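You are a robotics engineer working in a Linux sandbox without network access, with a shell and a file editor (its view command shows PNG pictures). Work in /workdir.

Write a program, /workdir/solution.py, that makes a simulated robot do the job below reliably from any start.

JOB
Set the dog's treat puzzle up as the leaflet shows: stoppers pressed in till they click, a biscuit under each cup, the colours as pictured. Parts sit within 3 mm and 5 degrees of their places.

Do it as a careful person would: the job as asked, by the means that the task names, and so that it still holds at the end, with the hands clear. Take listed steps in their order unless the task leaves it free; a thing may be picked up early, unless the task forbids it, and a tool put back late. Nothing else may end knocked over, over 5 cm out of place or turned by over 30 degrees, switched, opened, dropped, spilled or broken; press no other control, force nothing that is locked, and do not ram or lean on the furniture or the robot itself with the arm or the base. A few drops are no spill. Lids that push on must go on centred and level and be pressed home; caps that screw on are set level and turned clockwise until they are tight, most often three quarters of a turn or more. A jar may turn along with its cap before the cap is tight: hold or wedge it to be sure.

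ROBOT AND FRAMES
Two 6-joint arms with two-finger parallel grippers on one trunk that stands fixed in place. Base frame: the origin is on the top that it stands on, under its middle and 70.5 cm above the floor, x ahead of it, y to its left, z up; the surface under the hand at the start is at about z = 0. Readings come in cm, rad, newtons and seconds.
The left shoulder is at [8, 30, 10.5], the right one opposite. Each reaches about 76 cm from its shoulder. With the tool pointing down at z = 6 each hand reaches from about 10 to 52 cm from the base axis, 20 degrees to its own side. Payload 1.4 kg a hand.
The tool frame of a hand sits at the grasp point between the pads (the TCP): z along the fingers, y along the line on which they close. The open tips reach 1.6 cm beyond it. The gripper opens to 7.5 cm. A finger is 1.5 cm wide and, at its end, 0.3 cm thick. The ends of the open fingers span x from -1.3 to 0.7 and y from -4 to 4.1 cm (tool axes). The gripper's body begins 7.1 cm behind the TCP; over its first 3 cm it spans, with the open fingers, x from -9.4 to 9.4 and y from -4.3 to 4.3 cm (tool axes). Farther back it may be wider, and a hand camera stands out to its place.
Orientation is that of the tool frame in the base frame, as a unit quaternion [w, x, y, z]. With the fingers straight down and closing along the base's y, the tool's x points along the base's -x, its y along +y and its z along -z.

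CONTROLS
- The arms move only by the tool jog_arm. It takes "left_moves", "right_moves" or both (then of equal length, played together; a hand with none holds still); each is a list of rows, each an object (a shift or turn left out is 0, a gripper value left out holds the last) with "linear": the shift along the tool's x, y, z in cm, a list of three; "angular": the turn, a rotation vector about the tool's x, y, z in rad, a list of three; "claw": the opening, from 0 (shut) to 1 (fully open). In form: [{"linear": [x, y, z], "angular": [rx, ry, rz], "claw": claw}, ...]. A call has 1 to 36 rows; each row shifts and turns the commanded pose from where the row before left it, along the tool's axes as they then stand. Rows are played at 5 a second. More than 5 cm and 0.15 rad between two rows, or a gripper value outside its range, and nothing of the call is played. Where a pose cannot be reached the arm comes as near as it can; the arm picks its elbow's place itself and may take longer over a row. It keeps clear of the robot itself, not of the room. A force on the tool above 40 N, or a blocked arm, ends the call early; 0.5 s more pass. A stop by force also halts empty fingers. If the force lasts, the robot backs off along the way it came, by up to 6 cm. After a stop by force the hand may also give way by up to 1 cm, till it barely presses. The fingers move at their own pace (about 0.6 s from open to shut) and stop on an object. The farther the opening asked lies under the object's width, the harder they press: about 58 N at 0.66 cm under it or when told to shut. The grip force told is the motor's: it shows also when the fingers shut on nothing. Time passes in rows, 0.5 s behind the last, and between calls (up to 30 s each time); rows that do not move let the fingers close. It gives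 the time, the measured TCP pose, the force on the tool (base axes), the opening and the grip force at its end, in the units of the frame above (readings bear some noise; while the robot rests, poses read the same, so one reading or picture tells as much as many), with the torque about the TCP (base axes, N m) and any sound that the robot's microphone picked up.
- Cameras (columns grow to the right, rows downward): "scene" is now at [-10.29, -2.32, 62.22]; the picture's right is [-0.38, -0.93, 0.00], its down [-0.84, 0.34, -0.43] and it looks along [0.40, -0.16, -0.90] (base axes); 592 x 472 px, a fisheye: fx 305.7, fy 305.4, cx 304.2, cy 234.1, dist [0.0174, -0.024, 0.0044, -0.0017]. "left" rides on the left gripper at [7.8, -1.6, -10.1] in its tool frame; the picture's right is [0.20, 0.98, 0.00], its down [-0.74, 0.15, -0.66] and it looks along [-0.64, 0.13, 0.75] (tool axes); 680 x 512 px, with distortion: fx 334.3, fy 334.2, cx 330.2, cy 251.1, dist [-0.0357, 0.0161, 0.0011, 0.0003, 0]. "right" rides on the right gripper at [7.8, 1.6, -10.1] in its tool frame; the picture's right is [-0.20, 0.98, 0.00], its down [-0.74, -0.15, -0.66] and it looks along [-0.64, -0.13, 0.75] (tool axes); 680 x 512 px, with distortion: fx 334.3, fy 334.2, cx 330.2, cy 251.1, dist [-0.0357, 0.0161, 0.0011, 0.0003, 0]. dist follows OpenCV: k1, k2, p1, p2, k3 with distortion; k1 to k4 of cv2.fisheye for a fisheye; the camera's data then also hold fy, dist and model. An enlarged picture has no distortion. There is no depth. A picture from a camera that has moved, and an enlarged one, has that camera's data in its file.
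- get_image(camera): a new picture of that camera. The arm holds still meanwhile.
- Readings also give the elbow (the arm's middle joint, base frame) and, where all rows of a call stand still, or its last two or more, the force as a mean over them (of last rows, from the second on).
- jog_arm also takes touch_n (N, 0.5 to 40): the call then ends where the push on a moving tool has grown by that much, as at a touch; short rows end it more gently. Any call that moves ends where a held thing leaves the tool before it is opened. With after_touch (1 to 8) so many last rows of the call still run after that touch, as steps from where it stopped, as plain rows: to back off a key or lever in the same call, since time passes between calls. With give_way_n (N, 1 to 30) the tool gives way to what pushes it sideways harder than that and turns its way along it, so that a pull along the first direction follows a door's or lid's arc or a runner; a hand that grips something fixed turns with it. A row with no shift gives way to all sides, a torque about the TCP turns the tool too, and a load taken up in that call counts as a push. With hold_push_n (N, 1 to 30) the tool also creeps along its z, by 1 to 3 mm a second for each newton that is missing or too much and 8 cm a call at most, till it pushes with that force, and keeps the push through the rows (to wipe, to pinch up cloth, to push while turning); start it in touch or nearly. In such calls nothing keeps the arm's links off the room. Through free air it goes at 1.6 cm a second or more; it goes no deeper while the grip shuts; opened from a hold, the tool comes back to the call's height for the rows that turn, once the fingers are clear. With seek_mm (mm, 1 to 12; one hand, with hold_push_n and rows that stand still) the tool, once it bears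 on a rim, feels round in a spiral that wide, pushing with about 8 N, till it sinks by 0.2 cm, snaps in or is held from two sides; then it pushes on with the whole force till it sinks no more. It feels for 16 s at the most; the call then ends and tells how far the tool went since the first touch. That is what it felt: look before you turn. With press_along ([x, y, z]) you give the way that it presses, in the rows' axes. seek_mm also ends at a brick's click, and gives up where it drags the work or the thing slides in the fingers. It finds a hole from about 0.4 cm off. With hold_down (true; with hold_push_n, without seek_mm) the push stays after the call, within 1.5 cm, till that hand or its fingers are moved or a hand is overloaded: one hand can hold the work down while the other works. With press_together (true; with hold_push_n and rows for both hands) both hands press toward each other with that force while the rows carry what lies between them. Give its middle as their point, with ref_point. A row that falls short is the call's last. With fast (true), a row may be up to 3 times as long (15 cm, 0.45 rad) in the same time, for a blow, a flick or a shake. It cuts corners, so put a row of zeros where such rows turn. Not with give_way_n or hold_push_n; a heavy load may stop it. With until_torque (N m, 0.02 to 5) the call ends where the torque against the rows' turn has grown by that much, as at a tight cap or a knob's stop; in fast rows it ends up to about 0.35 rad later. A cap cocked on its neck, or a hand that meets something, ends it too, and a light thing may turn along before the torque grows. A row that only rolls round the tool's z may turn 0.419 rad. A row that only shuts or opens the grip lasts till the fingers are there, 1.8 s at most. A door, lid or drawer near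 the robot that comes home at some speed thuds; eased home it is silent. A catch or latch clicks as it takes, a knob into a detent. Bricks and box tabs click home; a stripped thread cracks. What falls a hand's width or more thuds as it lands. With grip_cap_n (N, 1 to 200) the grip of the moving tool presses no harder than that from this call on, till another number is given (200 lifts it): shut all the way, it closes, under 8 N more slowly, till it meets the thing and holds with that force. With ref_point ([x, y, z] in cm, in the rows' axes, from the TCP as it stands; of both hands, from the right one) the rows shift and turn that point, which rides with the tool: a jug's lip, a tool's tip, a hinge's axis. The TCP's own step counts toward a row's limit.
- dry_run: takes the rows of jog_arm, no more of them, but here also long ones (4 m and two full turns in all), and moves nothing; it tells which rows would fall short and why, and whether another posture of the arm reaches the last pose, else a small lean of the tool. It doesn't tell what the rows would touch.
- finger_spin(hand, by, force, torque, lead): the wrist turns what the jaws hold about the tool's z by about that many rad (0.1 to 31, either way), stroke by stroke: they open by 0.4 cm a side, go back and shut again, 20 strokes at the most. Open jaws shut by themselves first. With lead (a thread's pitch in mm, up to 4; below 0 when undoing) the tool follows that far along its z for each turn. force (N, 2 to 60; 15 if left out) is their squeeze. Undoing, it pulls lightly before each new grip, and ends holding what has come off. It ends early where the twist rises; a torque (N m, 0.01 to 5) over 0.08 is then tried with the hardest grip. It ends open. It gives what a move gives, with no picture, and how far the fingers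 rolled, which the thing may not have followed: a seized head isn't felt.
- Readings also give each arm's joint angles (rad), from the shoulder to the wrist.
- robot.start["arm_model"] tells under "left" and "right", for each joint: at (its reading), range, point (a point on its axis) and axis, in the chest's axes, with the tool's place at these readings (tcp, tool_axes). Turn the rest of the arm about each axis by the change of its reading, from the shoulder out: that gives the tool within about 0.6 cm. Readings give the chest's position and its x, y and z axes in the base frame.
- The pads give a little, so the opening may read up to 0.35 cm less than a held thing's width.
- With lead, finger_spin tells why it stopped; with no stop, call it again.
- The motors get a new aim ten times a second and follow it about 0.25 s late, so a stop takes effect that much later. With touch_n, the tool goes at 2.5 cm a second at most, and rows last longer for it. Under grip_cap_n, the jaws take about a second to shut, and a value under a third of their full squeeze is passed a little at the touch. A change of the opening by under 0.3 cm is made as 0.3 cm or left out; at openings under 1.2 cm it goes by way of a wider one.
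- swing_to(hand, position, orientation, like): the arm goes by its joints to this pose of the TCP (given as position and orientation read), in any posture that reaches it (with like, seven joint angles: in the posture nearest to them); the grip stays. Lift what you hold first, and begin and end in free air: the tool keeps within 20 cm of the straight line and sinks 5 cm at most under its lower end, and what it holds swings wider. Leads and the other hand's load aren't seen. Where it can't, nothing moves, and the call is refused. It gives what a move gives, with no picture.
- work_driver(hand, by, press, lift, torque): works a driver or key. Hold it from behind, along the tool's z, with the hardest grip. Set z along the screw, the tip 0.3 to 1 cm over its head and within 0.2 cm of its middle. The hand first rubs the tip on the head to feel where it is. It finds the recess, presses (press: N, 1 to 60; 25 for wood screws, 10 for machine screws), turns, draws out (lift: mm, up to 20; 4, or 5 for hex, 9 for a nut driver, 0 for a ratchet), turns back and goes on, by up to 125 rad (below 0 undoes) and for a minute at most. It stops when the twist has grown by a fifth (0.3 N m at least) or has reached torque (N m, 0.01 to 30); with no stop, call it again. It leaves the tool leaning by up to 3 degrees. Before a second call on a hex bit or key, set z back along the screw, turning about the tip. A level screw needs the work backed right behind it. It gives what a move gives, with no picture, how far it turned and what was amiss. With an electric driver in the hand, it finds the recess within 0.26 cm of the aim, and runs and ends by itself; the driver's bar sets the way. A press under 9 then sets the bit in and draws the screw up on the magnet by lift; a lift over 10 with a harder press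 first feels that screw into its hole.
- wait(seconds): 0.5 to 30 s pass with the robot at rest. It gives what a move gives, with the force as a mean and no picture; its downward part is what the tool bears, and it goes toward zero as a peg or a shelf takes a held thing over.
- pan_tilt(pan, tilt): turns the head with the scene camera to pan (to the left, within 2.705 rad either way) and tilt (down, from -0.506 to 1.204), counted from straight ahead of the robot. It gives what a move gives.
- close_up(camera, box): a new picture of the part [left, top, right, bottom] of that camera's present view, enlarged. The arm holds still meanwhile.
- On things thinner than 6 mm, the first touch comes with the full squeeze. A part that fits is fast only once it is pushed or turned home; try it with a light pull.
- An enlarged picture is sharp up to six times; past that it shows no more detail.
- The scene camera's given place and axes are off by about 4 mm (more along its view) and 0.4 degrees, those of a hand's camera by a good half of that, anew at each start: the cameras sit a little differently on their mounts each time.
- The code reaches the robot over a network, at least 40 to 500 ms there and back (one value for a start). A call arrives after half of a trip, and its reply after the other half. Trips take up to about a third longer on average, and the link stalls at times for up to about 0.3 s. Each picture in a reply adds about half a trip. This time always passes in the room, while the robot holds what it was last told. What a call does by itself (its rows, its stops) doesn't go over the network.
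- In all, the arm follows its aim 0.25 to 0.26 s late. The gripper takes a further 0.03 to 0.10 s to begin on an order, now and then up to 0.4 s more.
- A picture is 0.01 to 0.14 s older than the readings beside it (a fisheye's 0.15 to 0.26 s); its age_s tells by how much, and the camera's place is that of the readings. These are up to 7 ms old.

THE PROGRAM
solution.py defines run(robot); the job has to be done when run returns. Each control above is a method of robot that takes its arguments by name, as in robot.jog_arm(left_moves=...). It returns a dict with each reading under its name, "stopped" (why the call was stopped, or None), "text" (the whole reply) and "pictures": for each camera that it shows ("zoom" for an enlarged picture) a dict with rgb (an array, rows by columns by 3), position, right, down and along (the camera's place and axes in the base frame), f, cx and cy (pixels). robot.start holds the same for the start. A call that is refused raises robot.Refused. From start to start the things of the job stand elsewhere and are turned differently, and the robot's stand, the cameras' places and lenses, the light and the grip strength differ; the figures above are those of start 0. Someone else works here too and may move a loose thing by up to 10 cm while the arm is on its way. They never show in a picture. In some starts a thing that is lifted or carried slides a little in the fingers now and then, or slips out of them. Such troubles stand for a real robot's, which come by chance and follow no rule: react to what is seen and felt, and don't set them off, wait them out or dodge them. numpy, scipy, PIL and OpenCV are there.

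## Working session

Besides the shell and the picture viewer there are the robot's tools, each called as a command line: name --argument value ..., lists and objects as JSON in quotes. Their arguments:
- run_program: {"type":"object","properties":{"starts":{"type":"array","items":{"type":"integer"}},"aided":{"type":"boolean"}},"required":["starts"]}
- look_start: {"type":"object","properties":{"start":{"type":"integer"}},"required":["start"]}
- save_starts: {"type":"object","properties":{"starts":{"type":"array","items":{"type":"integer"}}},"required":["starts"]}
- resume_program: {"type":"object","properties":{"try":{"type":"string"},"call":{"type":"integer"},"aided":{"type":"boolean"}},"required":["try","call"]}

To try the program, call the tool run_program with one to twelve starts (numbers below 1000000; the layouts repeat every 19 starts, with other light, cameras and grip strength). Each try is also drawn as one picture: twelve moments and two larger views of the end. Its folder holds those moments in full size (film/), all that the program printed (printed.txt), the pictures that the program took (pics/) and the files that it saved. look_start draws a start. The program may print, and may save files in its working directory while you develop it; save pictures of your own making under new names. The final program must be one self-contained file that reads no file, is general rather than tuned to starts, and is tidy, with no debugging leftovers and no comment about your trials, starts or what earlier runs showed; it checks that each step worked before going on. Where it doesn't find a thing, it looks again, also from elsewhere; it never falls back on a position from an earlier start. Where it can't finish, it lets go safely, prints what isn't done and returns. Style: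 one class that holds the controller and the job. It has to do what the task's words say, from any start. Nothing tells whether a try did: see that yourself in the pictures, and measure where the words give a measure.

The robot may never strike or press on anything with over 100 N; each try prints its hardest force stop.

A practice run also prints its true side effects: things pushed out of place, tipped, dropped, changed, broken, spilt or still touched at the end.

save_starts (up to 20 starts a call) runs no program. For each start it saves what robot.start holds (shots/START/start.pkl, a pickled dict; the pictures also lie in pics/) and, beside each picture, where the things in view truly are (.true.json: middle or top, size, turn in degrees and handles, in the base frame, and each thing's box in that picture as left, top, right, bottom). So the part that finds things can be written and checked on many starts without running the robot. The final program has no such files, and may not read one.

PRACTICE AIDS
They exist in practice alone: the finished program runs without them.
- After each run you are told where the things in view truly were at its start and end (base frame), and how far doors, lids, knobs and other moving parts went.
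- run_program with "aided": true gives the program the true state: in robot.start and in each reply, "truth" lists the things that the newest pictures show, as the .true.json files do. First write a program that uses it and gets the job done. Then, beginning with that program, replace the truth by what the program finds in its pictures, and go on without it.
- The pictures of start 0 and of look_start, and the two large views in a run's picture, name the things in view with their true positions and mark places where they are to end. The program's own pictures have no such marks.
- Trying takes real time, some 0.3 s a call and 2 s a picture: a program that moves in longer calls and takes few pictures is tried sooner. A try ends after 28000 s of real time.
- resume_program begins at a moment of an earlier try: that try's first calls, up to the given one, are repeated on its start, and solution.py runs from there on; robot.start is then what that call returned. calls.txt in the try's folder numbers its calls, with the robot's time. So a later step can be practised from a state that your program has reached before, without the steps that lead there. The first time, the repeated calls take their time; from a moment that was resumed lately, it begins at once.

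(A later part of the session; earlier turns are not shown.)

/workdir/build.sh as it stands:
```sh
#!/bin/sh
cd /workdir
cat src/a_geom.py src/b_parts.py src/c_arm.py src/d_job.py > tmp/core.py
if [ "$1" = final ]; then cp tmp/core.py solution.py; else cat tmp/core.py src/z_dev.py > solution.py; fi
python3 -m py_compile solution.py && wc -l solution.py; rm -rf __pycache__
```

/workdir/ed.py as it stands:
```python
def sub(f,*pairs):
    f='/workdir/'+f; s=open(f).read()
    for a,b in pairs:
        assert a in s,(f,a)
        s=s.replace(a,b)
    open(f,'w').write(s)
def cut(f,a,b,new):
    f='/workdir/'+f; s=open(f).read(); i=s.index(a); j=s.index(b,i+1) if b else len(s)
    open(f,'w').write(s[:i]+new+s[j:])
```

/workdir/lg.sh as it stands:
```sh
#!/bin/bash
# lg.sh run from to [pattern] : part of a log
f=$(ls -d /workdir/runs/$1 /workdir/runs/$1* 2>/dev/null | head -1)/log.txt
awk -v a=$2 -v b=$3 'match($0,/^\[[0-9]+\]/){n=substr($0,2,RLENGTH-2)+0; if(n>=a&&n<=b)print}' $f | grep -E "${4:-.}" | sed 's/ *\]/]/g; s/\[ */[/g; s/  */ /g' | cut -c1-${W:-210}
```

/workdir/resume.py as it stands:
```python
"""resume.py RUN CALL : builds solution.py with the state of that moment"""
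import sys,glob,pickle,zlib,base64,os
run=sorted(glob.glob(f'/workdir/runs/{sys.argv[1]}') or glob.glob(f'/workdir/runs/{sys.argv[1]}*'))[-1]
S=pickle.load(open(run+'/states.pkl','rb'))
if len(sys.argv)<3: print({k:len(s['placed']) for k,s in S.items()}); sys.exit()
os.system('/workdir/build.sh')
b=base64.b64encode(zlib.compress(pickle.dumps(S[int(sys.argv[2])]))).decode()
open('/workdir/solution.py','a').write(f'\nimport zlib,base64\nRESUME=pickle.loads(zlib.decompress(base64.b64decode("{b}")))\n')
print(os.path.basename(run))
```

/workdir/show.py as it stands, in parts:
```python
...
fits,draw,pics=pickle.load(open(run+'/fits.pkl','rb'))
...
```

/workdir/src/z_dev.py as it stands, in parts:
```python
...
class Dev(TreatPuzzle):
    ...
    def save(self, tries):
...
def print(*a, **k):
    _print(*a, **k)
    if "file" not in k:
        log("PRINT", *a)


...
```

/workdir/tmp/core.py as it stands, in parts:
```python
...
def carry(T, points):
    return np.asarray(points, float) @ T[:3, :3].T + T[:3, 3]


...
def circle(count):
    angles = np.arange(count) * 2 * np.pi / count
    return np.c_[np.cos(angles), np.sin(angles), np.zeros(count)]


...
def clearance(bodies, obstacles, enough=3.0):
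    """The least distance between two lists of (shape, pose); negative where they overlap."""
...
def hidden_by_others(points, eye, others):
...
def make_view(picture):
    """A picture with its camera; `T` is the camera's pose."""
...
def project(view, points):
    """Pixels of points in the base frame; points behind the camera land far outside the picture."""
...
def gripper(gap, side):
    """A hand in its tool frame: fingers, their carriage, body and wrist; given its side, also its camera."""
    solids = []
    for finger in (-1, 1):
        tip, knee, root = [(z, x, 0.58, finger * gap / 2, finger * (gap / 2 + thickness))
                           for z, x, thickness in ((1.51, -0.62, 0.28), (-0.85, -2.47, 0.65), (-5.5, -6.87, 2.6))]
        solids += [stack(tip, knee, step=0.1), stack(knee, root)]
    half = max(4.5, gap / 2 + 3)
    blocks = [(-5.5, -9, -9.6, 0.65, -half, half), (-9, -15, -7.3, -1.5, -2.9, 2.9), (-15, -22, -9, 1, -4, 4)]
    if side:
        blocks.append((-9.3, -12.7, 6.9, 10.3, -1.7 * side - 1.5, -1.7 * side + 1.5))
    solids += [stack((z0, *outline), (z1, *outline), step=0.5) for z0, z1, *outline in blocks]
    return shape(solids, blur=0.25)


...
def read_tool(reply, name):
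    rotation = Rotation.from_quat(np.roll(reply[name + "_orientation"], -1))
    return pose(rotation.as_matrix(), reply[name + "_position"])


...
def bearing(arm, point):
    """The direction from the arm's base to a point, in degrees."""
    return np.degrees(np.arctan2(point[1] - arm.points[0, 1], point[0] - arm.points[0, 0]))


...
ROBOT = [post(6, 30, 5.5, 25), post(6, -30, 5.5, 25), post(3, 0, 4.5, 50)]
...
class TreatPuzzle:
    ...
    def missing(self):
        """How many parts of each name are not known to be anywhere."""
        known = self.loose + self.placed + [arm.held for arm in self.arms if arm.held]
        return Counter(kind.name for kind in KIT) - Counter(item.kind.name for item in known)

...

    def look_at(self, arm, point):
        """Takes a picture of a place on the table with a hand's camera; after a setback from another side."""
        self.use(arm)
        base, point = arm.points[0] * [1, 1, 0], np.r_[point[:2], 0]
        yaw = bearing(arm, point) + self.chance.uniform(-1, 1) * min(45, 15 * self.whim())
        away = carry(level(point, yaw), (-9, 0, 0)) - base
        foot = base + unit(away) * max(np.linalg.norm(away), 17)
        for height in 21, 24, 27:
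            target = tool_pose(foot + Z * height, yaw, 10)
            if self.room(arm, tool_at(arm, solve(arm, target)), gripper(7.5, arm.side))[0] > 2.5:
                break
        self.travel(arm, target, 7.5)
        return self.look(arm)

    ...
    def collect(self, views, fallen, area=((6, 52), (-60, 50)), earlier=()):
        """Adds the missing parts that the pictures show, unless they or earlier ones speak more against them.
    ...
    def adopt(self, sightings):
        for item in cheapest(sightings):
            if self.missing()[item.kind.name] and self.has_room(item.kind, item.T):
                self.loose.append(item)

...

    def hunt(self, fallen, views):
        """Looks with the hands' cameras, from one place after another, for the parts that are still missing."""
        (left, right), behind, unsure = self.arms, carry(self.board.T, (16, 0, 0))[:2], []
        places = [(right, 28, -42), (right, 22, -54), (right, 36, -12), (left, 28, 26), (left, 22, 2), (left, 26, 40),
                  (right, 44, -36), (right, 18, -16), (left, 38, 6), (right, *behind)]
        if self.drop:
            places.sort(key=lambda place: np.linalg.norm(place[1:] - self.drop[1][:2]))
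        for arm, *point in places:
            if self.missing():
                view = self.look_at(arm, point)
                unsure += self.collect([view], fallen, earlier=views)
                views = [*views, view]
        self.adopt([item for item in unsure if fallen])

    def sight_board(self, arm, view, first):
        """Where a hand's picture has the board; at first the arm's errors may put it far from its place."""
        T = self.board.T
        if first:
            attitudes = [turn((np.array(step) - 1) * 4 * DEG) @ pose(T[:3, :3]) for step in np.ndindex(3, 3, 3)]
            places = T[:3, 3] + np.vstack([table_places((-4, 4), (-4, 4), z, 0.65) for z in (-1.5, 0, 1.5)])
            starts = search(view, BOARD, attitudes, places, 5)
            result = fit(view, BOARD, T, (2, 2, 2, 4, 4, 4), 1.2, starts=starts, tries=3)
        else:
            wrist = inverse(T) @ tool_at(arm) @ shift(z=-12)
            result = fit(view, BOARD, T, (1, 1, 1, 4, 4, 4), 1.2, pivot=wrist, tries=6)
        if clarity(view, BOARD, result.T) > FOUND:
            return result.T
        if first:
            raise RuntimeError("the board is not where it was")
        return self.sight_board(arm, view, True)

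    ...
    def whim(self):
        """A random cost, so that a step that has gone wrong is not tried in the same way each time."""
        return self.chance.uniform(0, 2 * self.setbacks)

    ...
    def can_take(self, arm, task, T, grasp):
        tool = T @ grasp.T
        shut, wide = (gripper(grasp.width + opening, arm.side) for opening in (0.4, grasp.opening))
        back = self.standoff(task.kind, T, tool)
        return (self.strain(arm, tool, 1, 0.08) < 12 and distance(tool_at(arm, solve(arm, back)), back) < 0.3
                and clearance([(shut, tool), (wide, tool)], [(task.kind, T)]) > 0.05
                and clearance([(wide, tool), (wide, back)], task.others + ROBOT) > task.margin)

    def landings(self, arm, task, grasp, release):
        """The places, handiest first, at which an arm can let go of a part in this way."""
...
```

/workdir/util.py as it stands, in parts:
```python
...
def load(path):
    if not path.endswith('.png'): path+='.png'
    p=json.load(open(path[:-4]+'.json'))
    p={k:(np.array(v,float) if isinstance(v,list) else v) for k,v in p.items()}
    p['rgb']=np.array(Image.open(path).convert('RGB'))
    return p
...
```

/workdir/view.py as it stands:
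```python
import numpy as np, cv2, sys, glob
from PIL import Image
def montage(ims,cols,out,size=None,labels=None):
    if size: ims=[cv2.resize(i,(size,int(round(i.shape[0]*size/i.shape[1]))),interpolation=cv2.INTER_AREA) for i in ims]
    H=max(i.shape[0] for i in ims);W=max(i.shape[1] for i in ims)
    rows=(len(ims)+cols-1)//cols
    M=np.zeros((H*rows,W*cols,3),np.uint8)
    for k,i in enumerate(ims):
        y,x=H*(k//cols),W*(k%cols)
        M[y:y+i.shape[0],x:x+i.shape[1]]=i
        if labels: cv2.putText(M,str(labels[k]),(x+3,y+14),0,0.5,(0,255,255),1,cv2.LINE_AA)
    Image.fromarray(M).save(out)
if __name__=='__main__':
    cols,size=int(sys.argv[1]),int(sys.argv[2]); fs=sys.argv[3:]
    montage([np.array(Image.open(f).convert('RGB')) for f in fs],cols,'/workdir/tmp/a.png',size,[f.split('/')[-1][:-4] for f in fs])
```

resume_program --try "050_start10" --call 268

```text
start 10: the program ran to its end; ended at 1109 s after 76 calls; force stops 0; side effects: none; picture: runs/064_start10/film.png
truly, at the start (base frame, cm): puzzle board middle [30.5, -9.6, 1.2], turned -91.0 degrees; puzzle upright middle [36.9, -32.7, 7.6], turned -90.0 degrees; puzzle upright middle [36.9, -40.2, 7.6], turned -90.0 degrees; puzzle upright middle [36.9, -47.7, 7.6], turned -90.0 degrees; treat bottle middle [26.9, -34.0, 4.7], turned -90.0 degrees; treat bottle middle [26.9, -46.4, 4.7], turned -90.0 degrees; dog biscuit middle [26.2, 33.7, 1.3], turned -90.0 degrees; hiding cup middle [37.7, 24.7, 3.3], turned -90.0 degrees; dog biscuit middle [26.2, 27.5, 1.3], turned -90.0 degrees; hiding cup middle [37.7, 16.4, 3.3], turned -90.0 degrees; dog biscuit middle [26.2, 21.3, 1.3], turned -90.0 degrees; hiding cup middle [37.7, 33.0, 3.3], turned -90.0 degrees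; bottle stopper middle [24.5, 13.7, 1.4], turned -90.0 degrees; bottle stopper middle [31.7, 11.2, 1.4], turned -90.0 degrees; treat tray middle [31.7, 22.2, 0.6], turned -90.0 degrees; upright tray middle [31.7, -40.2, 1.0], turned -90.0 degrees
truly, at the end (base frame, cm): puzzle board middle [30.5, -9.6, 1.2], turned -91.0 degrees; puzzle upright middle [35.6, -1.4, 8.0], turned 89.0 degrees; puzzle upright middle [35.5, -9.8, 8.0], turned -91.0 degrees; puzzle upright middle [35.3, -18.0, 8.0], turned -91.0 degrees; treat bottle middle [35.6, -5.5, 10.8], turned 88.0 degrees; treat bottle middle [35.4, -13.8, 10.8], turned 89.0 degrees; dog biscuit middle [26.2, 33.7, 1.3], turned -90.0 degrees; hiding cup middle [37.7, 16.4, 3.3], turned -90.0 degrees; dog biscuit middle [25.5, -17.7, 2.4], turned -167.0 degrees; hiding cup middle [37.7, 33.0, 3.3], turned -90.0 degrees; bottle stopper middle [35.5, -13.8, 15.3], turned -43.0 degrees; bottle stopper middle [35.6, -5.5, 15.3], turned -109.0 degrees; upright tray middle [31.7, -40.2, 1.0], turned -90.0 degrees; coffee mill crank middle [29.0, -78.7, 19.8], turned to 0.0 degrees (shut 0.0, open 360.0); coffee mill drawer middle [26.8, -72.0, 3.2], slid to 0.0 (shut 0.0, open 7.5); treat tray middle [31.7, 22.2, 0.6], turned -90.0 degrees
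truly, parts that move: coffee mill crank turns from 0 (shut) to 360 (open) degrees: 0 at the start, 0 to 0 on the way, 0 at the end; coffee mill drawer slides from 0 (shut) to 75 (open) mm: 0 at the start, 0 to 0 on the way, 0 at the end
ld()
    ~~~~~~~~~~^^
  File "solution.py", line 1755, in build
    self.advance()
    ~~~~~~~~~~~~^^
  File "solution.py", line 1889, in advance
    raise KeyError("stop here")
KeyError: 'stop here'

calls 344 real 273 s, cpu 89 s
```

```bash
cd /workdir && W=140 ./lg.sh 064_start10 268 450 "ADOPT st|UNSURE|PRINT|PLAN|STEP|SET|cap_n': 4|SLID" | head -30; python3 resume.py 050_start1 371 && echo "STOP_AT=7" >> solution.py
```

```text
[284] ADOPT stopper cost -1.13 [35.61 -10.01 16.19] tilt 1
[284] STEP stopper [5. -4.15 14.34] setbacks 1
[284] PLAN stopper [35.62 -10.01 15.21] right yaw 79 lean 15 0.8s
[286] PLAN stopper [35.82 -9.83 15.11] right yaw 84 lean 15 0.8s
[288] PLAN stopper [35.85 -9.86 15.12] right yaw 77 lean 22 0.8s
[303] OFFSET 0.07 2.80 [-0.06 0.05 2.8 0.04 -0.31 -0.4]
[305] OFFSET 0.14 1.83 [0.14 0.03 1.83 -0. -0.3 -0.23]
[306] OFFSET 0.11 1.20 [-0.08 -0.08 1.2 -0.19 0.22 0.08]
[307] OFFSET 0.04 0.90 [-0. -0.04 0.9 -0.01 0.22 -0.01]
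[316] STEP biscuit [-5. -8.3 1.52] setbacks 0
[316] PLAN biscuit [26.41 21.72 0.1] left yaw 1 lean 22 1.1s
[327] jog left 3 {'grip_cap_n': 4} t 1077.2 P [25.78, 21.85, 2.13] F [-0.4, 0.0, -0.3] gap 2.9 0.2
[329] jog left 3 {'grip_cap_n': 4} t 1081.1 P [25.77, 21.84, 2.13] F [0.6, 0.7, 0.8] gap 2.88 3.9
[335] OFFSET 0.61 2.89 [-0.6 0.12 2.89 0.36 -0.05 -0.53]
[337] OFFSET 0.15 1.22 [0.14 -0.04 1.22 -0.42 0.27 -0.2]
[338] OFFSET 0.11 0.95 [0.01 -0.11 0.95 -0.36 0.16 0.06]
[339] OFFSET 0.10 0.62 [0.06 0.08 0.62 0.14 0.07 0.1]
[340] OFFSET 0.06 0.51 [-0.06 0.01 0.51 0.22 0.15 -0.01]
[341] OFFSET 0.15 0.04 [0.15 -0. 0.04 0. -0.11 0.13]
[344] PRINT ld()
[344] PRINT calls 344 real 273 s, cpu 89 s
2039 solution.py
050_start1
```

resume_program --try "050_start1" --call 371

```text
start 1: the program ran to its end; ended at 3231 s after 324 calls; force stops 0; side effects: none; picture: runs/065_start1/film.png
truly, at the start (base frame, cm): puzzle board middle [28.3, -8.1, 1.2], turned -94.0 degrees; puzzle upright middle [36.3, -34.8, 7.6], turned -88.0 degrees; puzzle upright middle [36.4, -42.4, 7.6], turned -89.0 degrees; puzzle upright middle [36.6, -49.9, 7.6], turned -89.0 degrees; treat bottle middle [26.3, -36.3, 4.7], turned -89.0 degrees; dog biscuit middle [26.2, 35.1, 1.3], turned -91.0 degrees; hiding cup middle [37.5, 26.0, 3.3], turned -91.0 degrees; dog biscuit middle [26.1, 28.9, 1.3], turned -91.0 degrees; hiding cup middle [37.4, 17.7, 3.3], turned -91.0 degrees; dog biscuit middle [26.0, 22.7, 1.3], turned -91.0 degrees; hiding cup middle [37.7, 34.3, 3.3], turned -91.0 degrees; bottle stopper middle [24.2, 15.1, 1.4], turned -91.0 degrees; bottle stopper middle [31.4, 12.5, 1.4], turned -91.0 degrees; treat tray middle [31.5, 23.5, 0.6], turned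 -91.0 degrees; treat puzzle leaflet middle [54.0, 18.0, 13.3], turned -90.0 degrees; upright tray middle [31.2, -42.5, 1.0], turned -89.0 degrees
truly, at the end (base frame, cm): puzzle board middle [28.3, -8.1, 1.2], turned -94.0 degrees; puzzle upright middle [33.8, -0.2, 8.0], turned -94.0 degrees; puzzle upright middle [33.2, -8.4, 8.0], turned 86.0 degrees; puzzle upright middle [32.7, -16.7, 8.0], turned -94.0 degrees; treat bottle middle [33.6, -4.3, 10.8], turned 86.0 degrees; treat bottle middle [32.9, -12.6, 10.8], turned 86.0 degrees; dog biscuit middle [26.2, 35.1, 1.3], turned -91.0 degrees; hiding cup middle [37.5, 26.0, 3.3], turned -91.0 degrees; dog biscuit middle [26.1, 28.9, 1.3], turned -91.0 degrees; hiding cup middle [37.4, 17.7, 3.3], turned -91.0 degrees; dog biscuit middle [26.0, 22.7, 1.3], turned -91.0 degrees; hiding cup middle [37.7, 34.3, 3.3], turned -91.0 degrees; bottle stopper middle [39.2, -15.9, 1.0], turned -55.0 degrees; bottle stopper middle [33.6, -4.3, 15.3], turned -90.0 degrees; coffee mill crank middle [29.0, -78.7, 19.8], turned to -0.0 degrees (shut 0.0, open 360.0); coffee mill drawer middle [26.8, -72.0, 3.2], slid to 0.0 (shut 0.0, open 7.5)
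truly, parts that move: coffee mill crank turns from 0 (shut) to 360 (open) degrees: 0 at the start, 0 to 0 on the way, -0 at the end; coffee mill drawer slides from 0 (shut) to 75 (open) mm: 0 at the start, 0 to 0 on the way, 0 at the end
Setback: no stopper is to be seen where one was expected
Setback: no stopper is to be seen where one was expected
Setback: no stopper is to be seen where one was expected
Setback: no stopper is to be seen where one was expected
Setback: no stopper is to be seen where one was expected
Setback: no stopper is to be seen where one was expected
Setback: no stopper is to be seen where one was expected
Setback: no stopper is to be seen where one was expected
Given up: too many setbacks. Not in place: stopper, biscuit, biscuit, biscuit, blue cup, yellow cup, red cup.
calls 695 real 3250 s, cpu 848 s
```

```bash
cd /workdir && W=130 ./lg.sh 065_start1 371 540 "ADOPT st|UNSURE|PRINT|PLAN|seen st" | head -50; cat show.py
```

```text
[388] ADOPT stopper cost -0.33 [35.51 -31.4 3.59] tilt 61
[388] seen stopper in 383 clear 0.35 col 0.82 [35.51 -31.4 3.59] yaw -100 tilt 61
[388] seen stopper in 385 clear 0.74 col 0.89 [35.51 -31.4 3.59] yaw -100 tilt 61
[388] PLAN DETOUR stopper [35.5 -30.54 3.11] right yaw -89 lean 26 1.5s
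[393] seen stopper in 393 clear 0.70 col 0.93 [36.7 -32.21 3.77] yaw -142 tilt 85
[393] PLAN DETOUR stopper [36.67 -31.23 3.68] right yaw -89 lean 25 1.4s
[395] seen stopper in 395 clear 0.71 col 0.92 [37.44 -32.71 3.34] yaw -115 tilt 89
[395] PLAN DETOUR stopper [37.47 -33.69 3.32] right yaw -88 lean 34 1.4s
[397] seen stopper in 397 clear 0.70 col 0.94 [36.57 -31.72 2.04] yaw -75 tilt 33
[397] PLAN DETOUR stopper [36.54 -31.19 1.21] right yaw -87 lean 7 1.4s
[399] seen stopper in 399 clear 0.74 col 0.95 [36.77 -31.63 2.85] yaw 84 tilt 56
[399] PLAN DETOUR stopper [36.75 -30.82 2.31] right yaw 92 lean 31 1.4s
[402] seen stopper in 402 clear 0.70 col 0.91 [36.41 -34.89 3.07] yaw -78 tilt 36
[402] PRINT Setback: no stopper is to be seen where one was expected
[419] UNSURE stopper cost 1.10 [26.07 -22.25 2.13] tilt 140
[424] UNSURE stopper cost 0.12 [35.62 -31.2 3.31] tilt 58
[452] UNSURE stopper cost 0.73 [44.06 7.44 3.42] tilt 38
[459] PLAN DETOUR stopper [35.6 -30.37 2.79] right yaw 91 lean 23 1.8s
[463] seen stopper in 463 clear 0.21 col 0.19 [35.62 -31.2 3.31] yaw -97 tilt 58
[463] PRINT Setback: no stopper is to be seen where one was expected
[480] ADOPT stopper cost -0.14 [35.54 -31.44 3.5] tilt 61
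[480] seen stopper in 475 clear 0.36 col 0.82 [35.54 -31.44 3.5] yaw 102 tilt 61
[480] seen stopper in 477 clear 0.72 col 0.89 [35.54 -31.44 3.5] yaw 102 tilt 61
[480] PLAN DETOUR stopper [35.52 -30.58 3.02] right yaw 91 lean 21 1.9s
[485] seen stopper in 485 clear 0.20 col 0.14 [35.54 -31.44 3.5] yaw 102 tilt 61
[485] ADOPT stopper cost -0.02 [39.38 -19.42 2.47] tilt 103
[485] seen stopper in 485 clear 0.72 col 0.84 [39.38 -19.42 2.47] yaw -45 tilt 103
[485] PLAN DETOUR stopper [40.08 -20.07 2.68] right yaw -34 lean 26 6.3s
[488] seen stopper in 488 clear 0.32 col 0.00 [39.38 -19.42 2.47] yaw -45 tilt 103
[488] ADOPT stopper cost -0.53 [39.64 -15.25 1.16] tilt 8
[488] seen stopper in 488 clear 0.97 col 0.97 [39.64 -15.25 1.16] yaw 3 tilt 8
[488] PLAN DETOUR stopper [39.56 -15.37 0.19] right yaw 4 lean 8 4.7s
[490] PRINT Setback: no stopper is to be seen where one was expected
[507] UNSURE stopper cost 0.10 [35.52 -31.34 3.68] tilt 61
[519] ADOPT stopper cost -0.10 [44.33 6.63 3.63] tilt 134
[519] seen stopper in 519 clear 0.66 col 0.90 [44.33 6.63 3.63] yaw 176 tilt 134
[519] PLAN DETOUR stopper [45.03 6.62 4.32] left yaw -4 lean 37 2.1s
[521] seen stopper in 521 clear 0.66 col 0.89 [44.1 6.48 3.38] yaw 177 tilt 150
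[521] PLAN DETOUR stopper [44.6 6.48 4.23] left yaw -6 lean 46 2.2s
[523] seen stopper in 523 clear 0.40 col 0.89 [44.1 6.48 3.38] yaw 177 tilt 150
[523] PRINT Setback: no stopper is to be seen where one was expected
[540] UNSURE stopper cost 0.11 [35.46 -31.38 3.63] tilt 61
"""show.py run cols size n1 n2 ...  : pictures with the fits drawn in"""
import sys,glob,pickle,numpy as np,cv2
from PIL import Image
from view import montage
run=sorted(glob.glob(f'/workdir/runs/{sys.argv[1]}') or glob.glob(f'/workdir/runs/{sys.argv[1]}*'))[-1]
fits,draw,pics=pickle.load(open(run+'/fits.pkl','rb'))
files=dict(zip(pics,sorted((f for f in glob.glob(run+'/pics/*.png') if '/000_' not in f),key=lambda f:int(f.split('/')[-1].split('_')[0]))))
ims=[];ns=[]
args=sys.argv[4:] or sorted(draw)
for a in args:
    n=int(str(a).split(':')[0]); box=[int(x) for x in str(a).split(':')[1].split(',')] if ':' in str(a) else None
    k=files[n]
    im=np.array(Image.open(k).convert('RGB')); sc=1; x0=y0=0
    if box: x0,y0,x1,y1=box; sc=int(sys.argv[3])/(x1-x0); im=cv2.resize(im[y0:y1,x0:x1],None,fx=sc,fy=sc,interpolation=cv2.INTER_CUBIC)
    for px,o,s in draw.get(n,[]):
        if s<float(__import__('os').environ.get('MIN',0)): continue
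        for u,kk in zip((px-[x0,y0]+.5)*sc-.5,o):
            if abs(u).max()<3000: cv2.circle(im,(int(round(u[0]*16)),int(round(u[1]*16))),11,((0,255,0) if s>.62 else (255,0,255)) if kk else (0,90,255),-1,cv2.LINE_AA,4)
    ims.append(im);ns.append(n)
montage(ims,int(sys.argv[2]),'/workdir/tmp/a.png',int(sys.argv[3]),ns)
```

```bash
cd /workdir && python3 - <<'EOF'
import pickle
f,d,p=pickle.load(open('runs/065_start1/fits.pkl','rb'))
print([n for n in p if 400<n<495])
EOF
python3 show.py 065_start1 3 520 385 395 419 422 488 490
```

```text
[402, 408, 410, 412, 414, 416, 419, 424, 426, 431, 436, 441, 446, 448, 452, 456, 459, 463, 469, 471, 473, 475, 477, 480, 485, 488, 490]Traceback (most recent call last):
  File "/workdir/show.py", line 12, in <module>
    k=files[n]
      ~~~~~^^^
KeyError: 422
```

View /workdir/tmp/a.png

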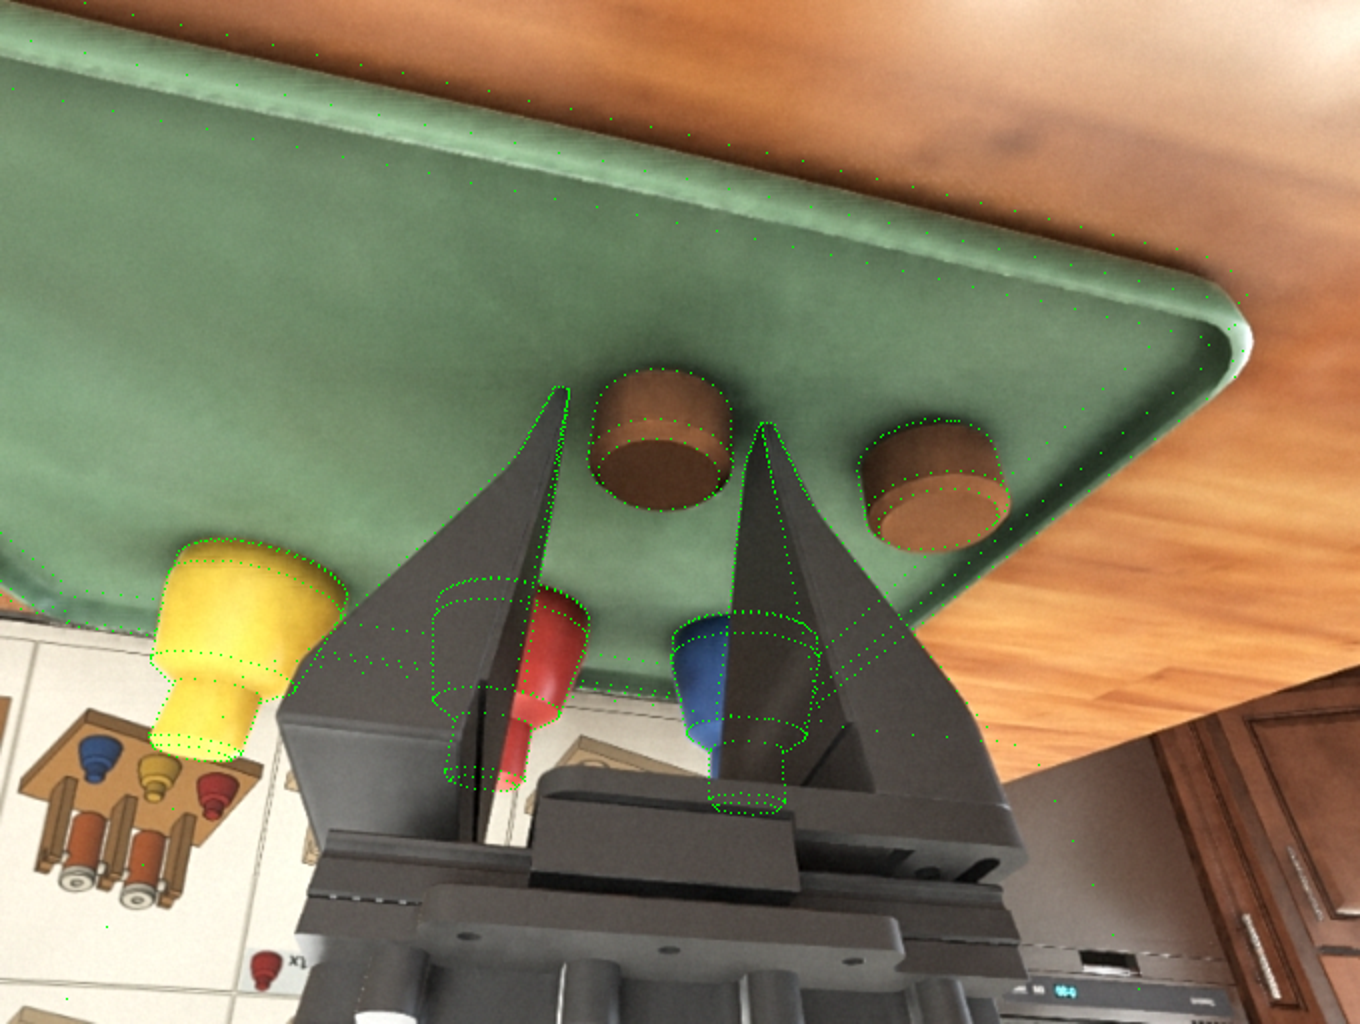

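```bash
cd /workdir && python3 show.py 065_start1 3 520 412 419 424 426 488 490
```

```text
(no output)
```

View /workdir/tmp/a.png

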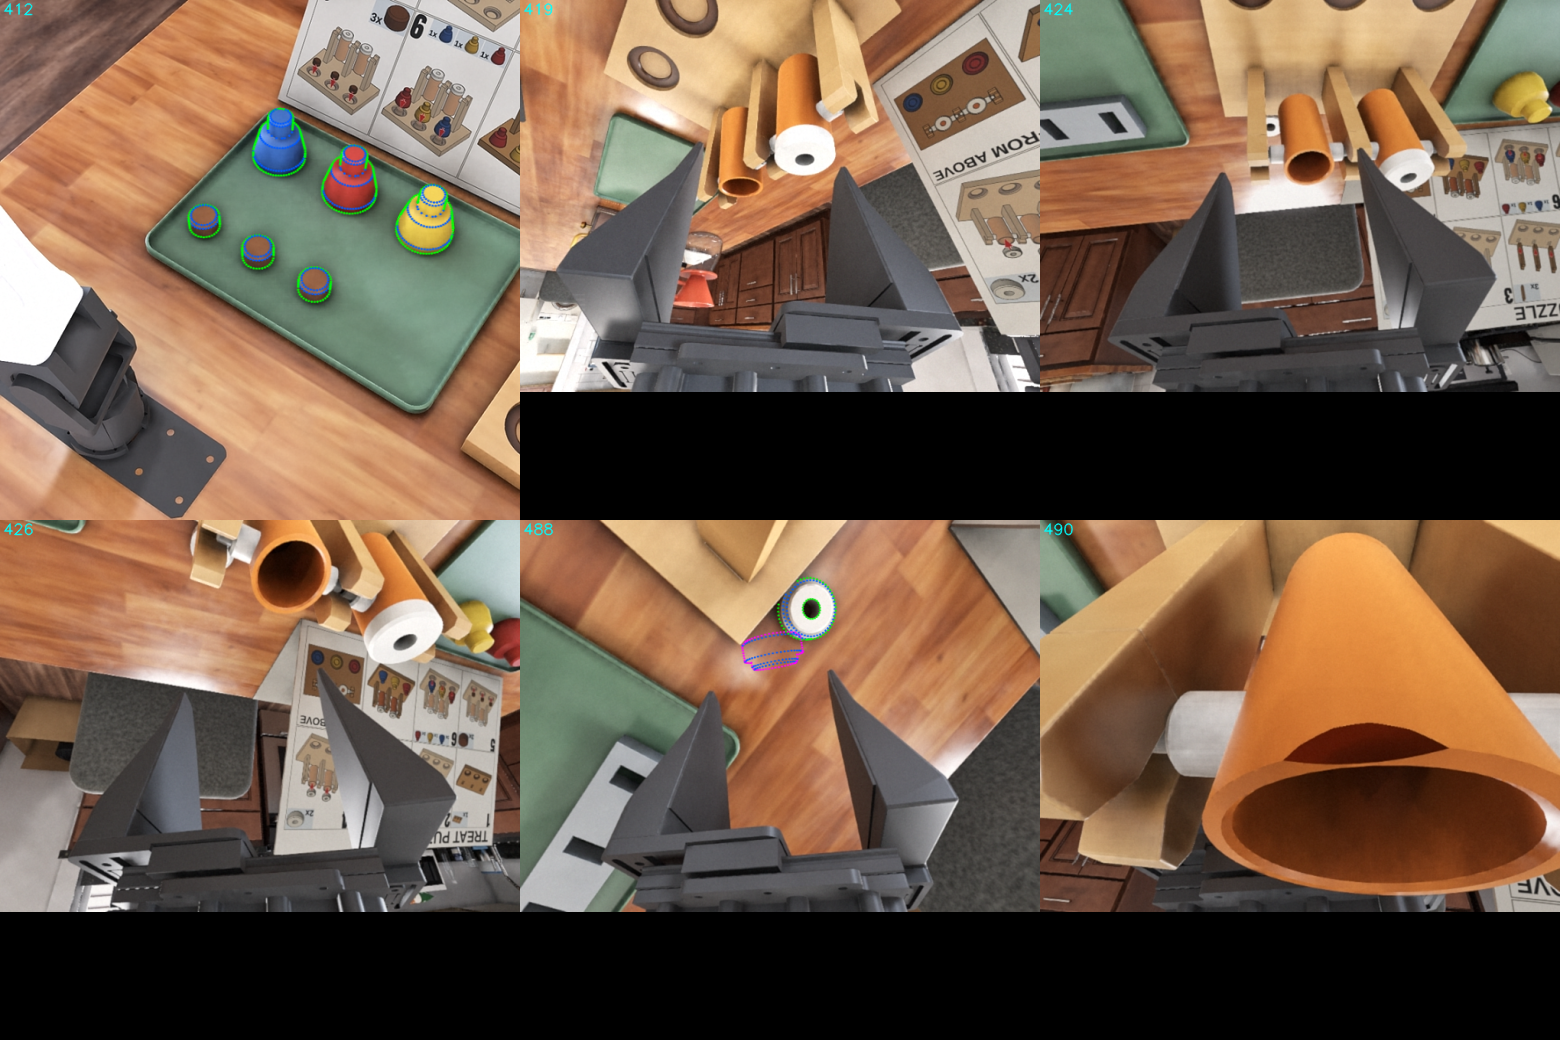

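```bash
cd /workdir && python3 - <<'EOF'
import pickle,sys,numpy as np,cv2
sys.path.insert(0,'tmp')
import core as c
from PIL import Image
ims=[]
for s in (0,5):
    st=pickle.load(open(f'shots/{s}/start.pkl','rb'))
    v=c.make_view(st['pictures']['scene']); im=np.array(st['pictures']['scene']['rgb'])[...,:3].copy()
    for name,side in (('left',1),('right',-1)):
        T=c.read_tool(st,name); g=c.gripper(7.5,side)
        ctr=c.project(v,c.carry(T,np.array([[0,0,-9.]])))[0].astype(int); x0,y0=np.maximum(ctr-60,0)
        crop=cv2.resize(im[y0:y0+120,x0:x0+120],None,fx=4,fy=4,interpolation=cv2.INTER_CUBIC)
        for u in (c.project(v,c.carry(T,np.vstack([s_.corners for s_ in g.solids[4:]])))-[x0,y0]+.5)*4: cv2.circle(crop,tuple(u.astype(int)),2,(0,255,0),-1)
        ims.append(cv2.resize(crop,(480,480)))
Image.fromarray(np.hstack(ims[:3])).save('tmp/a.png')
EOF
```

```text
(no output)
```

View /workdir/tmp/a.png

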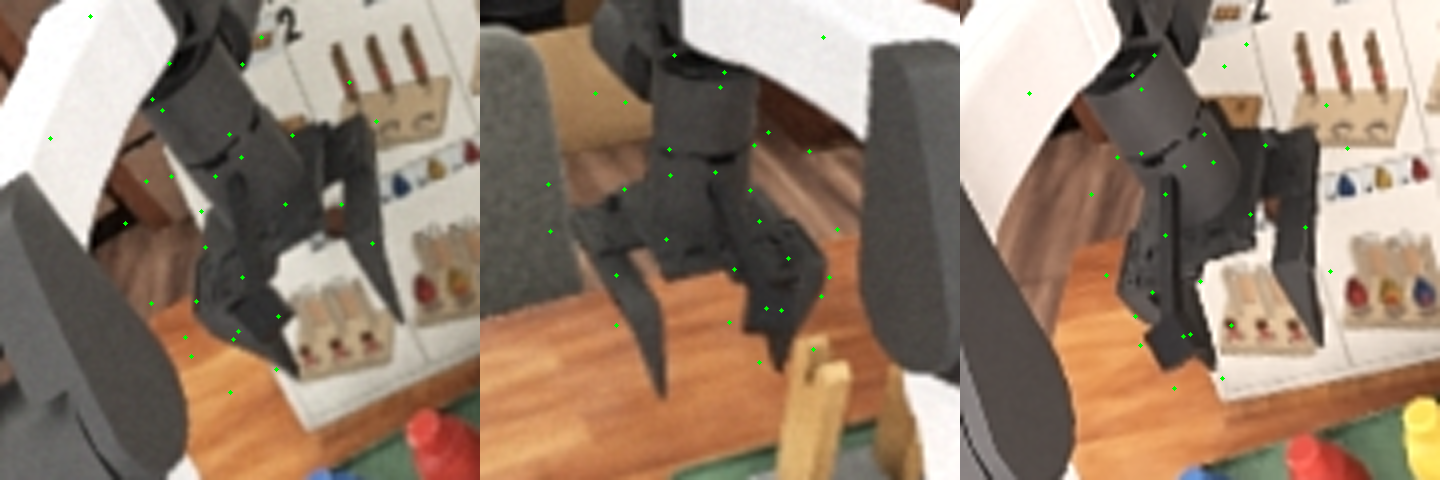

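```bash
cd /workdir && python3 - <<'EOF'
from ed import *
sub('src/c_arm.py',('blocks.append((-9.3, -12.7, 6.9, 10.3,','blocks.append((-9.3, -12.7, -1.5, 10.3,'),
('given its side, also its camera."""','given its side, also its camera\'s arm."""'))
cut('src/d_job.py','    def hunt(self','    def sight_board(self','''    def hunt(self, fallen, views):
        """Looks with the hands' cameras, from one place after another, for the parts that are still missing."""
        (left, right), behind, unsure = self.arms, carry(self.board.T, (13, 0, 0))[:2], []
        looks = [(right, (28, -42), 0), (right, (22, -54), 0), (left, (28, 26), 0), (left, (22, 2), 0),
                 (left, (26, 40), 0), (right, (44, -36), 0), (right, (18, -16), 0), (right, (34, -12), 0),
                 (right, behind - (0, 4), 50), (left, behind + (0, 4), -25)]
        if self.drop:
            looks.sort(key=lambda look: np.linalg.norm(look[1] - self.drop[1][:2]))
        for look in looks:
            if self.missing():
                view = self.look_at(*look)
                unsure += self.collect([view], fallen, earlier=views)
                views = [*views, view]
        self.adopt([item for item in unsure if fallen])

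''')
sub('src/d_job.py',('def look_at(self, arm, point):','def look_at(self, arm, point, askew=0):'),
('yaw = bearing(arm, point) + self.chance.uniform(-1, 1) * min(45, 15 * self.whim())','yaw = bearing(arm, point) + (askew or self.chance.uniform(-1, 1) * min(45, 15 * self.whim()))'),
('''                and clearance([(wide, tool), (wide, back)], task.others + ROBOT) > task.margin)
''','''                and clearance([(wide, tool), (wide, back)], task.others + ROBOT) > task.margin
                and hidden_by_others(carry(T, task.kind.points), (back @ arm.mount)[:3, 3], task.others).mean() < 0.6)
'''))
EOF
python3 resume.py 050_start1 371 && echo "STOP_AT=7" >> solution.py; awk 'length>120' tmp/core.py
```

```text
2041 solution.py
050_start1
```

resume_program --try "050_start1" --call 371

```text
start 1: the program ran to its end; ended at 2537 s after 221 calls; force stops 0; side effects: none; picture: runs/066_start1/film.png
truly, at the start (base frame, cm): puzzle board middle [28.3, -8.1, 1.2], turned -94.0 degrees; puzzle upright middle [36.3, -34.8, 7.6], turned -88.0 degrees; puzzle upright middle [36.4, -42.4, 7.6], turned -89.0 degrees; puzzle upright middle [36.6, -49.9, 7.6], turned -89.0 degrees; treat bottle middle [26.3, -36.3, 4.7], turned -89.0 degrees; dog biscuit middle [26.2, 35.1, 1.3], turned -91.0 degrees; hiding cup middle [37.5, 26.0, 3.3], turned -91.0 degrees; dog biscuit middle [26.1, 28.9, 1.3], turned -91.0 degrees; hiding cup middle [37.4, 17.7, 3.3], turned -91.0 degrees; dog biscuit middle [26.0, 22.7, 1.3], turned -91.0 degrees; hiding cup middle [37.7, 34.3, 3.3], turned -91.0 degrees; bottle stopper middle [24.2, 15.1, 1.4], turned -91.0 degrees; bottle stopper middle [31.4, 12.5, 1.4], turned -91.0 degrees; treat tray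 middle [31.5, 23.5, 0.6], turned -91.0 degrees; treat puzzle leaflet middle [54.0, 18.0, 13.3], turned -90.0 degrees; upright tray middle [31.2, -42.5, 1.0], turned -89.0 degrees
truly, at the end (base frame, cm): puzzle board middle [28.3, -8.1, 1.2], turned -94.0 degrees; puzzle upright middle [33.8, -0.2, 8.0], turned -94.0 degrees; puzzle upright middle [33.2, -8.4, 8.0], turned 86.0 degrees; puzzle upright middle [32.7, -16.7, 8.0], turned -94.0 degrees; treat bottle middle [33.6, -4.3, 10.8], turned 86.0 degrees; treat bottle middle [33.0, -12.5, 10.8], turned 86.0 degrees; dog biscuit middle [26.2, 35.1, 1.3], turned -91.0 degrees; hiding cup middle [37.5, 26.0, 3.3], turned -91.0 degrees; dog biscuit middle [26.1, 28.9, 1.3], turned -91.0 degrees; hiding cup middle [37.4, 17.7, 3.3], turned -91.0 degrees; dog biscuit middle [26.0, 22.7, 1.3], turned -91.0 degrees; hiding cup middle [37.7, 34.3, 3.3], turned -91.0 degrees; bottle stopper middle [39.2, -15.9, 1.0], turned -55.0 degrees; bottle stopper middle [33.6, -4.3, 15.3], turned -90.0 degrees; coffee mill crank middle [29.0, -78.7, 19.8], turned to -0.0 degrees (shut 0.0, open 360.0); coffee mill drawer middle [26.8, -72.0, 3.2], slid to 0.0 (shut 0.0, open 7.5)
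truly, parts that move: coffee mill crank turns from 0 (shut) to 360 (open) degrees: -0 at the start, -0 to -0 on the way, -0 at the end; coffee mill drawer slides from 0 (shut) to 75 (open) mm: 0 at the start, 0 to 0 on the way, 0 at the end
Setback: the fingers missed the stopper
Setback: the fingers missed the stopper
Setback: neither arm can take the stopper
Setback: neither arm can take the stopper
Setback: neither arm can take the stopper
Setback: the fingers missed the stopper
Setback: neither arm can take the stopper
Setback: the fingers missed the stopper
Given up: too many setbacks. Not in place: stopper, biscuit, biscuit, biscuit, blue cup, yellow cup, red cup.
calls 592 real 2359 s, cpu 842 s
```

```bash
cd /workdir && W=130 ./lg.sh 066_start1 371 500 "ADOPT st|UNSURE|PRINT|PLAN|seen st|stopped" | head -40
```

```text
[388] ADOPT stopper cost -0.38 [35.4 -31.36 3.67] tilt 61
[388] seen stopper in 383 clear 0.36 col 0.84 [35.4 -31.36 3.67] yaw -99 tilt 61
[388] seen stopper in 385 clear 0.76 col 0.90 [35.4 -31.36 3.67] yaw -99 tilt 61
[388] PLAN DETOUR stopper [35.38 -30.51 3.19] right yaw -89 lean 26 1.9s
[393] seen stopper in 393 clear 0.69 col 0.91 [36.66 -32.21 3.73] yaw -134 tilt 84
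[393] PLAN DETOUR stopper [36.64 -31.24 3.64] right yaw -89 lean 19 1.9s
[395] seen stopper in 395 clear 0.70 col 0.95 [36.66 -32.15 3.22] yaw -89 tilt 80
[402] PRINT Setback: the fingers missed the stopper
[418] UNSURE stopper cost 1.13 [25.21 -22.08 2.32] tilt 140
[418] ADOPT stopper cost -0.19 [35.57 -31.35 3.66] tilt 61
[418] seen stopper in 413 clear 0.37 col 0.85 [35.57 -31.35 3.66] yaw -101 tilt 61
[418] seen stopper in 415 clear 0.74 col 0.90 [35.57 -31.35 3.66] yaw -101 tilt 61
[418] PLAN DETOUR stopper [35.55 -30.49 3.18] right yaw -89 lean 6 2.0s
[423] seen stopper in 423 clear 0.66 col 0.95 [36.25 -31.81 3.19] yaw -105 tilt 68
[429] PRINT Setback: the fingers missed the stopper
[445] ADOPT stopper cost -0.05 [35.53 -31.33 3.72] tilt 61
[445] seen stopper in 440 clear 0.35 col 0.84 [35.53 -31.33 3.72] yaw 95 tilt 61
[445] seen stopper in 442 clear 0.74 col 0.90 [35.53 -31.33 3.72] yaw 95 tilt 61
[445] PLAN DETOUR stopper [35.52 -30.47 3.24] right yaw 91 lean 6 1.7s
[450] seen stopper in 450 clear 0.23 col 0.10 [35.53 -31.33 3.72] yaw 95 tilt 61
[450] ADOPT stopper cost -0.52 [39.88 -15.65 1.12] tilt 179
[450] seen stopper in 450 clear 0.85 col 0.98 [39.88 -15.65 1.12] yaw -59 tilt 179
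[450] PRINT Setback: neither arm can take the stopper
[467] UNSURE stopper cost 0.03 [35.91 -31.57 3.27] tilt 119
[467] UNSURE stopper cost 0.23 [35.61 -31.39 3.6] tilt 61
[472] ADOPT stopper cost -0.31 [38.47 -16.54 3.19] tilt 175
[472] seen stopper in 472 clear 0.84 col 0.96 [38.47 -16.54 3.19] yaw 28 tilt 175
[472] PLAN DETOUR stopper [38.44 -16.46 4.17] right yaw -53 lean 20 7.4s
[475] seen stopper in 475 clear 0.98 col 0.96 [39.69 -15.12 1.14] yaw 28 tilt 174
[475] PRINT Setback: neither arm can take the stopper
[492] UNSURE stopper cost 0.23 [35.44 -31.36 3.65] tilt 61
[492] UNSURE stopper cost 0.26 [35.57 -31.38 3.53] tilt 62
[499] ADOPT stopper cost -0.54 [39.78 -15.45 1.04] tilt 179
[499] seen stopper in 499 clear 0.94 col 0.98 [39.78 -15.45 1.04] yaw -98 tilt 179
[499] PRINT Setback: neither arm can take the stopper
```

```bash
cd /workdir && W=150 ./lg.sh 050_start1 56 237 "DROP|PRINT|PLAN|seen up|stopped|cap_n|SET" | head -60
```

```text
[56] PLAN upright [37.57 -42.58 0.35] right yaw 2 lean 22 0.1s
[58] seen upright in 58 clear 0.86 col 0.80 [37.37 -41.92 7.32] yaw 2 tilt 2
[63] jog right 3 {'grip_cap_n': 55} t 196.6 P [36.21, -41.49, 9.9] F [0.0, -0.5, 1.8] gap 1.51 59.2
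[66] DROP upright [32.94 -20.91 15.06] low 7.9 tilt 3
[67] PRINT Setback: the upright has slipped out of the fingers
[81] seen upright in 79 clear 0.87 col 0.91 [37.47 -49.89 7.56] yaw 1 tilt 0
[84] seen upright in 79 clear 0.91 col 0.91 [23.03 -31.94 2.06] yaw -42 tilt 90
[84] seen upright in 81 clear 0.54 col 0.71 [23.03 -31.94 2.06] yaw -42 tilt 90
[84] seen upright in 84 clear 0.58 col 0.85 [23.03 -31.94 2.06] yaw -42 tilt 90
[84] PLAN DETOUR upright [27.8 -26.68 2.08] right yaw -132 lean 25 0.6s
[87] seen upright in 87 clear 0.96 col 0.93 [23.17 -31.75 2.19] yaw -42 tilt 90
[94] jog right 3 {'grip_cap_n': 55} t 316.4 P [20.72, -33.86, 5.11] F [-0.5, -1.2, 1.2] gap 0.0 39.6
[94] PRINT Setback: the fingers missed the upright
[107] seen upright in 105 clear 0.87 col 0.91 [37.47 -49.89 7.58] yaw 1 tilt 0
[110] seen upright in 105 clear 0.91 col 0.91 [23.06 -31.91 2.06] yaw -42 tilt 90
[110] seen upright in 107 clear 0.56 col 0.72 [23.06 -31.91 2.06] yaw -42 tilt 90
[110] PLAN DETOUR upright [27.84 -26.67 2.09] right yaw -132 lean 25 3.7s
[113] seen upright in 113 clear 0.96 col 0.94 [23.15 -31.74 2.17] yaw -42 tilt 90
[121] jog right 3 {'grip_cap_n': 55} t 421.8 P [20.84, -33.9, 5.21] F [-0.9, -0.2, 0.2] gap 0.0 39.5
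[121] PRINT Setback: the fingers missed the upright
[134] seen upright in 132 clear 0.87 col 0.91 [37.45 -49.86 7.6] yaw 1 tilt 0
[137] seen upright in 132 clear 0.92 col 0.91 [23.03 -31.89 2.1] yaw -42 tilt 90
[137] seen upright in 134 clear 0.57 col 0.71 [23.03 -31.89 2.1] yaw -42 tilt 90
[137] PLAN DETOUR upright [27.82 -26.65 2.13] right yaw -132 lean 25 1.5s
[140] seen upright in 140 clear 0.96 col 0.94 [23.14 -31.68 2.18] yaw -42 tilt 90
[148] jog right 3 {'grip_cap_n': 55} t 527.0 P [20.85, -33.73, 5.1] F [0.3, -0.7, -0.4] gap 0.0 45.0
[148] PRINT Setback: the fingers missed the upright
[161] seen upright in 159 clear 0.88 col 0.91 [37.49 -49.91 7.54] yaw 1 tilt 0
[164] seen upright in 159 clear 0.92 col 0.91 [23.05 -31.89 2.1] yaw -43 tilt 90
[164] seen upright in 161 clear 0.56 col 0.71 [23.05 -31.89 2.1] yaw -43 tilt 90
[164] seen upright in 164 clear 0.55 col 0.90 [23.05 -31.89 2.1] yaw -43 tilt 90
[164] PLAN DETOUR upright [27.85 -26.66 2.1] right yaw -133 lean 25 1.0s
[167] seen upright in 167 clear 0.96 col 0.93 [23.17 -31.74 2.17] yaw -43 tilt 90
[174] jog right 3 {'grip_cap_n': 55} t 641.6 P [20.59, -33.8, 5.12] F [-0.6, -0.1, 0.0] gap 0.0 45.3
[174] PRINT Setback: the fingers missed the upright
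[187] seen upright in 185 clear 0.87 col 0.91 [37.51 -49.92 7.55] yaw 1 tilt 0
[192] seen upright in 192 clear 0.92 col 0.88 [47.14 -55.75 2.86] yaw 142 tilt 96
[192] PLAN DETOUR upright [41.65 -51.3 3.6] right yaw -39 lean 29 4.1s
[194] seen upright in 194 clear 0.93 col 0.89 [45.92 -56.78 3.6] yaw 130 tilt 82
[194] PLAN DETOUR upright [41.17 -51.59 2.66] right yaw -47 lean 33 1.8s
[196] seen upright in 196 clear 0.87 col 0.86 [44.62 -57.53 3.01] yaw -55 tilt 80
[196] PLAN DETOUR upright [48.54 -63.32 1.73] right yaw -56 lean 20 1.2s
[198] seen upright in 198 clear 0.32 col 0.21 [44.62 -57.53 3.01] yaw -55 tilt 80
[198] seen upright in 198 clear 0.92 col 0.90 [32.1 -60.66 3.41] yaw 67 tilt 101
[198] PLAN DETOUR upright [34.43 -54.1 4.82] right yaw -110 lean 9 1.3s
[200] seen upright in 200 clear 0.19 col 0.22 [32.1 -60.66 3.41] yaw 67 tilt 101
[200] PRINT Setback: no upright is to be seen where one was expected
[213] seen upright in 211 clear 0.88 col 0.92 [37.48 -49.9 7.56] yaw 1 tilt 0
[216] seen upright in 211 clear 0.46 col 0.90 [23.24 -31.43 1.96] yaw 142 tilt 90
[216] seen upright in 213 clear 0.89 col 0.69 [23.24 -31.43 1.96] yaw 142 tilt 90
[216] seen upright in 216 clear 0.89 col 0.92 [23.24 -31.43 1.96] yaw 142 tilt 90
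[216] PLAN DETOUR upright [27.64 -25.86 1.94] right yaw -128 lean 25 0.8s
[219] seen upright in 219 clear 0.97 col 0.92 [23.5 -31.62 2.23] yaw 141 tilt 90
[225] jog right 3 {'grip_cap_n': 55} t 989.0 P [21.65, -33.38, 3.53] F [-0.8, 0.4, -0.4] gap 3.94 59.0
[227] SET DOWN upright
[237] SET DOWN at [14. -8. 0.] rest tilt 0
[237] PLAN upright [14. -8. 0.] right yaw 20 lean 22 0.1s
```

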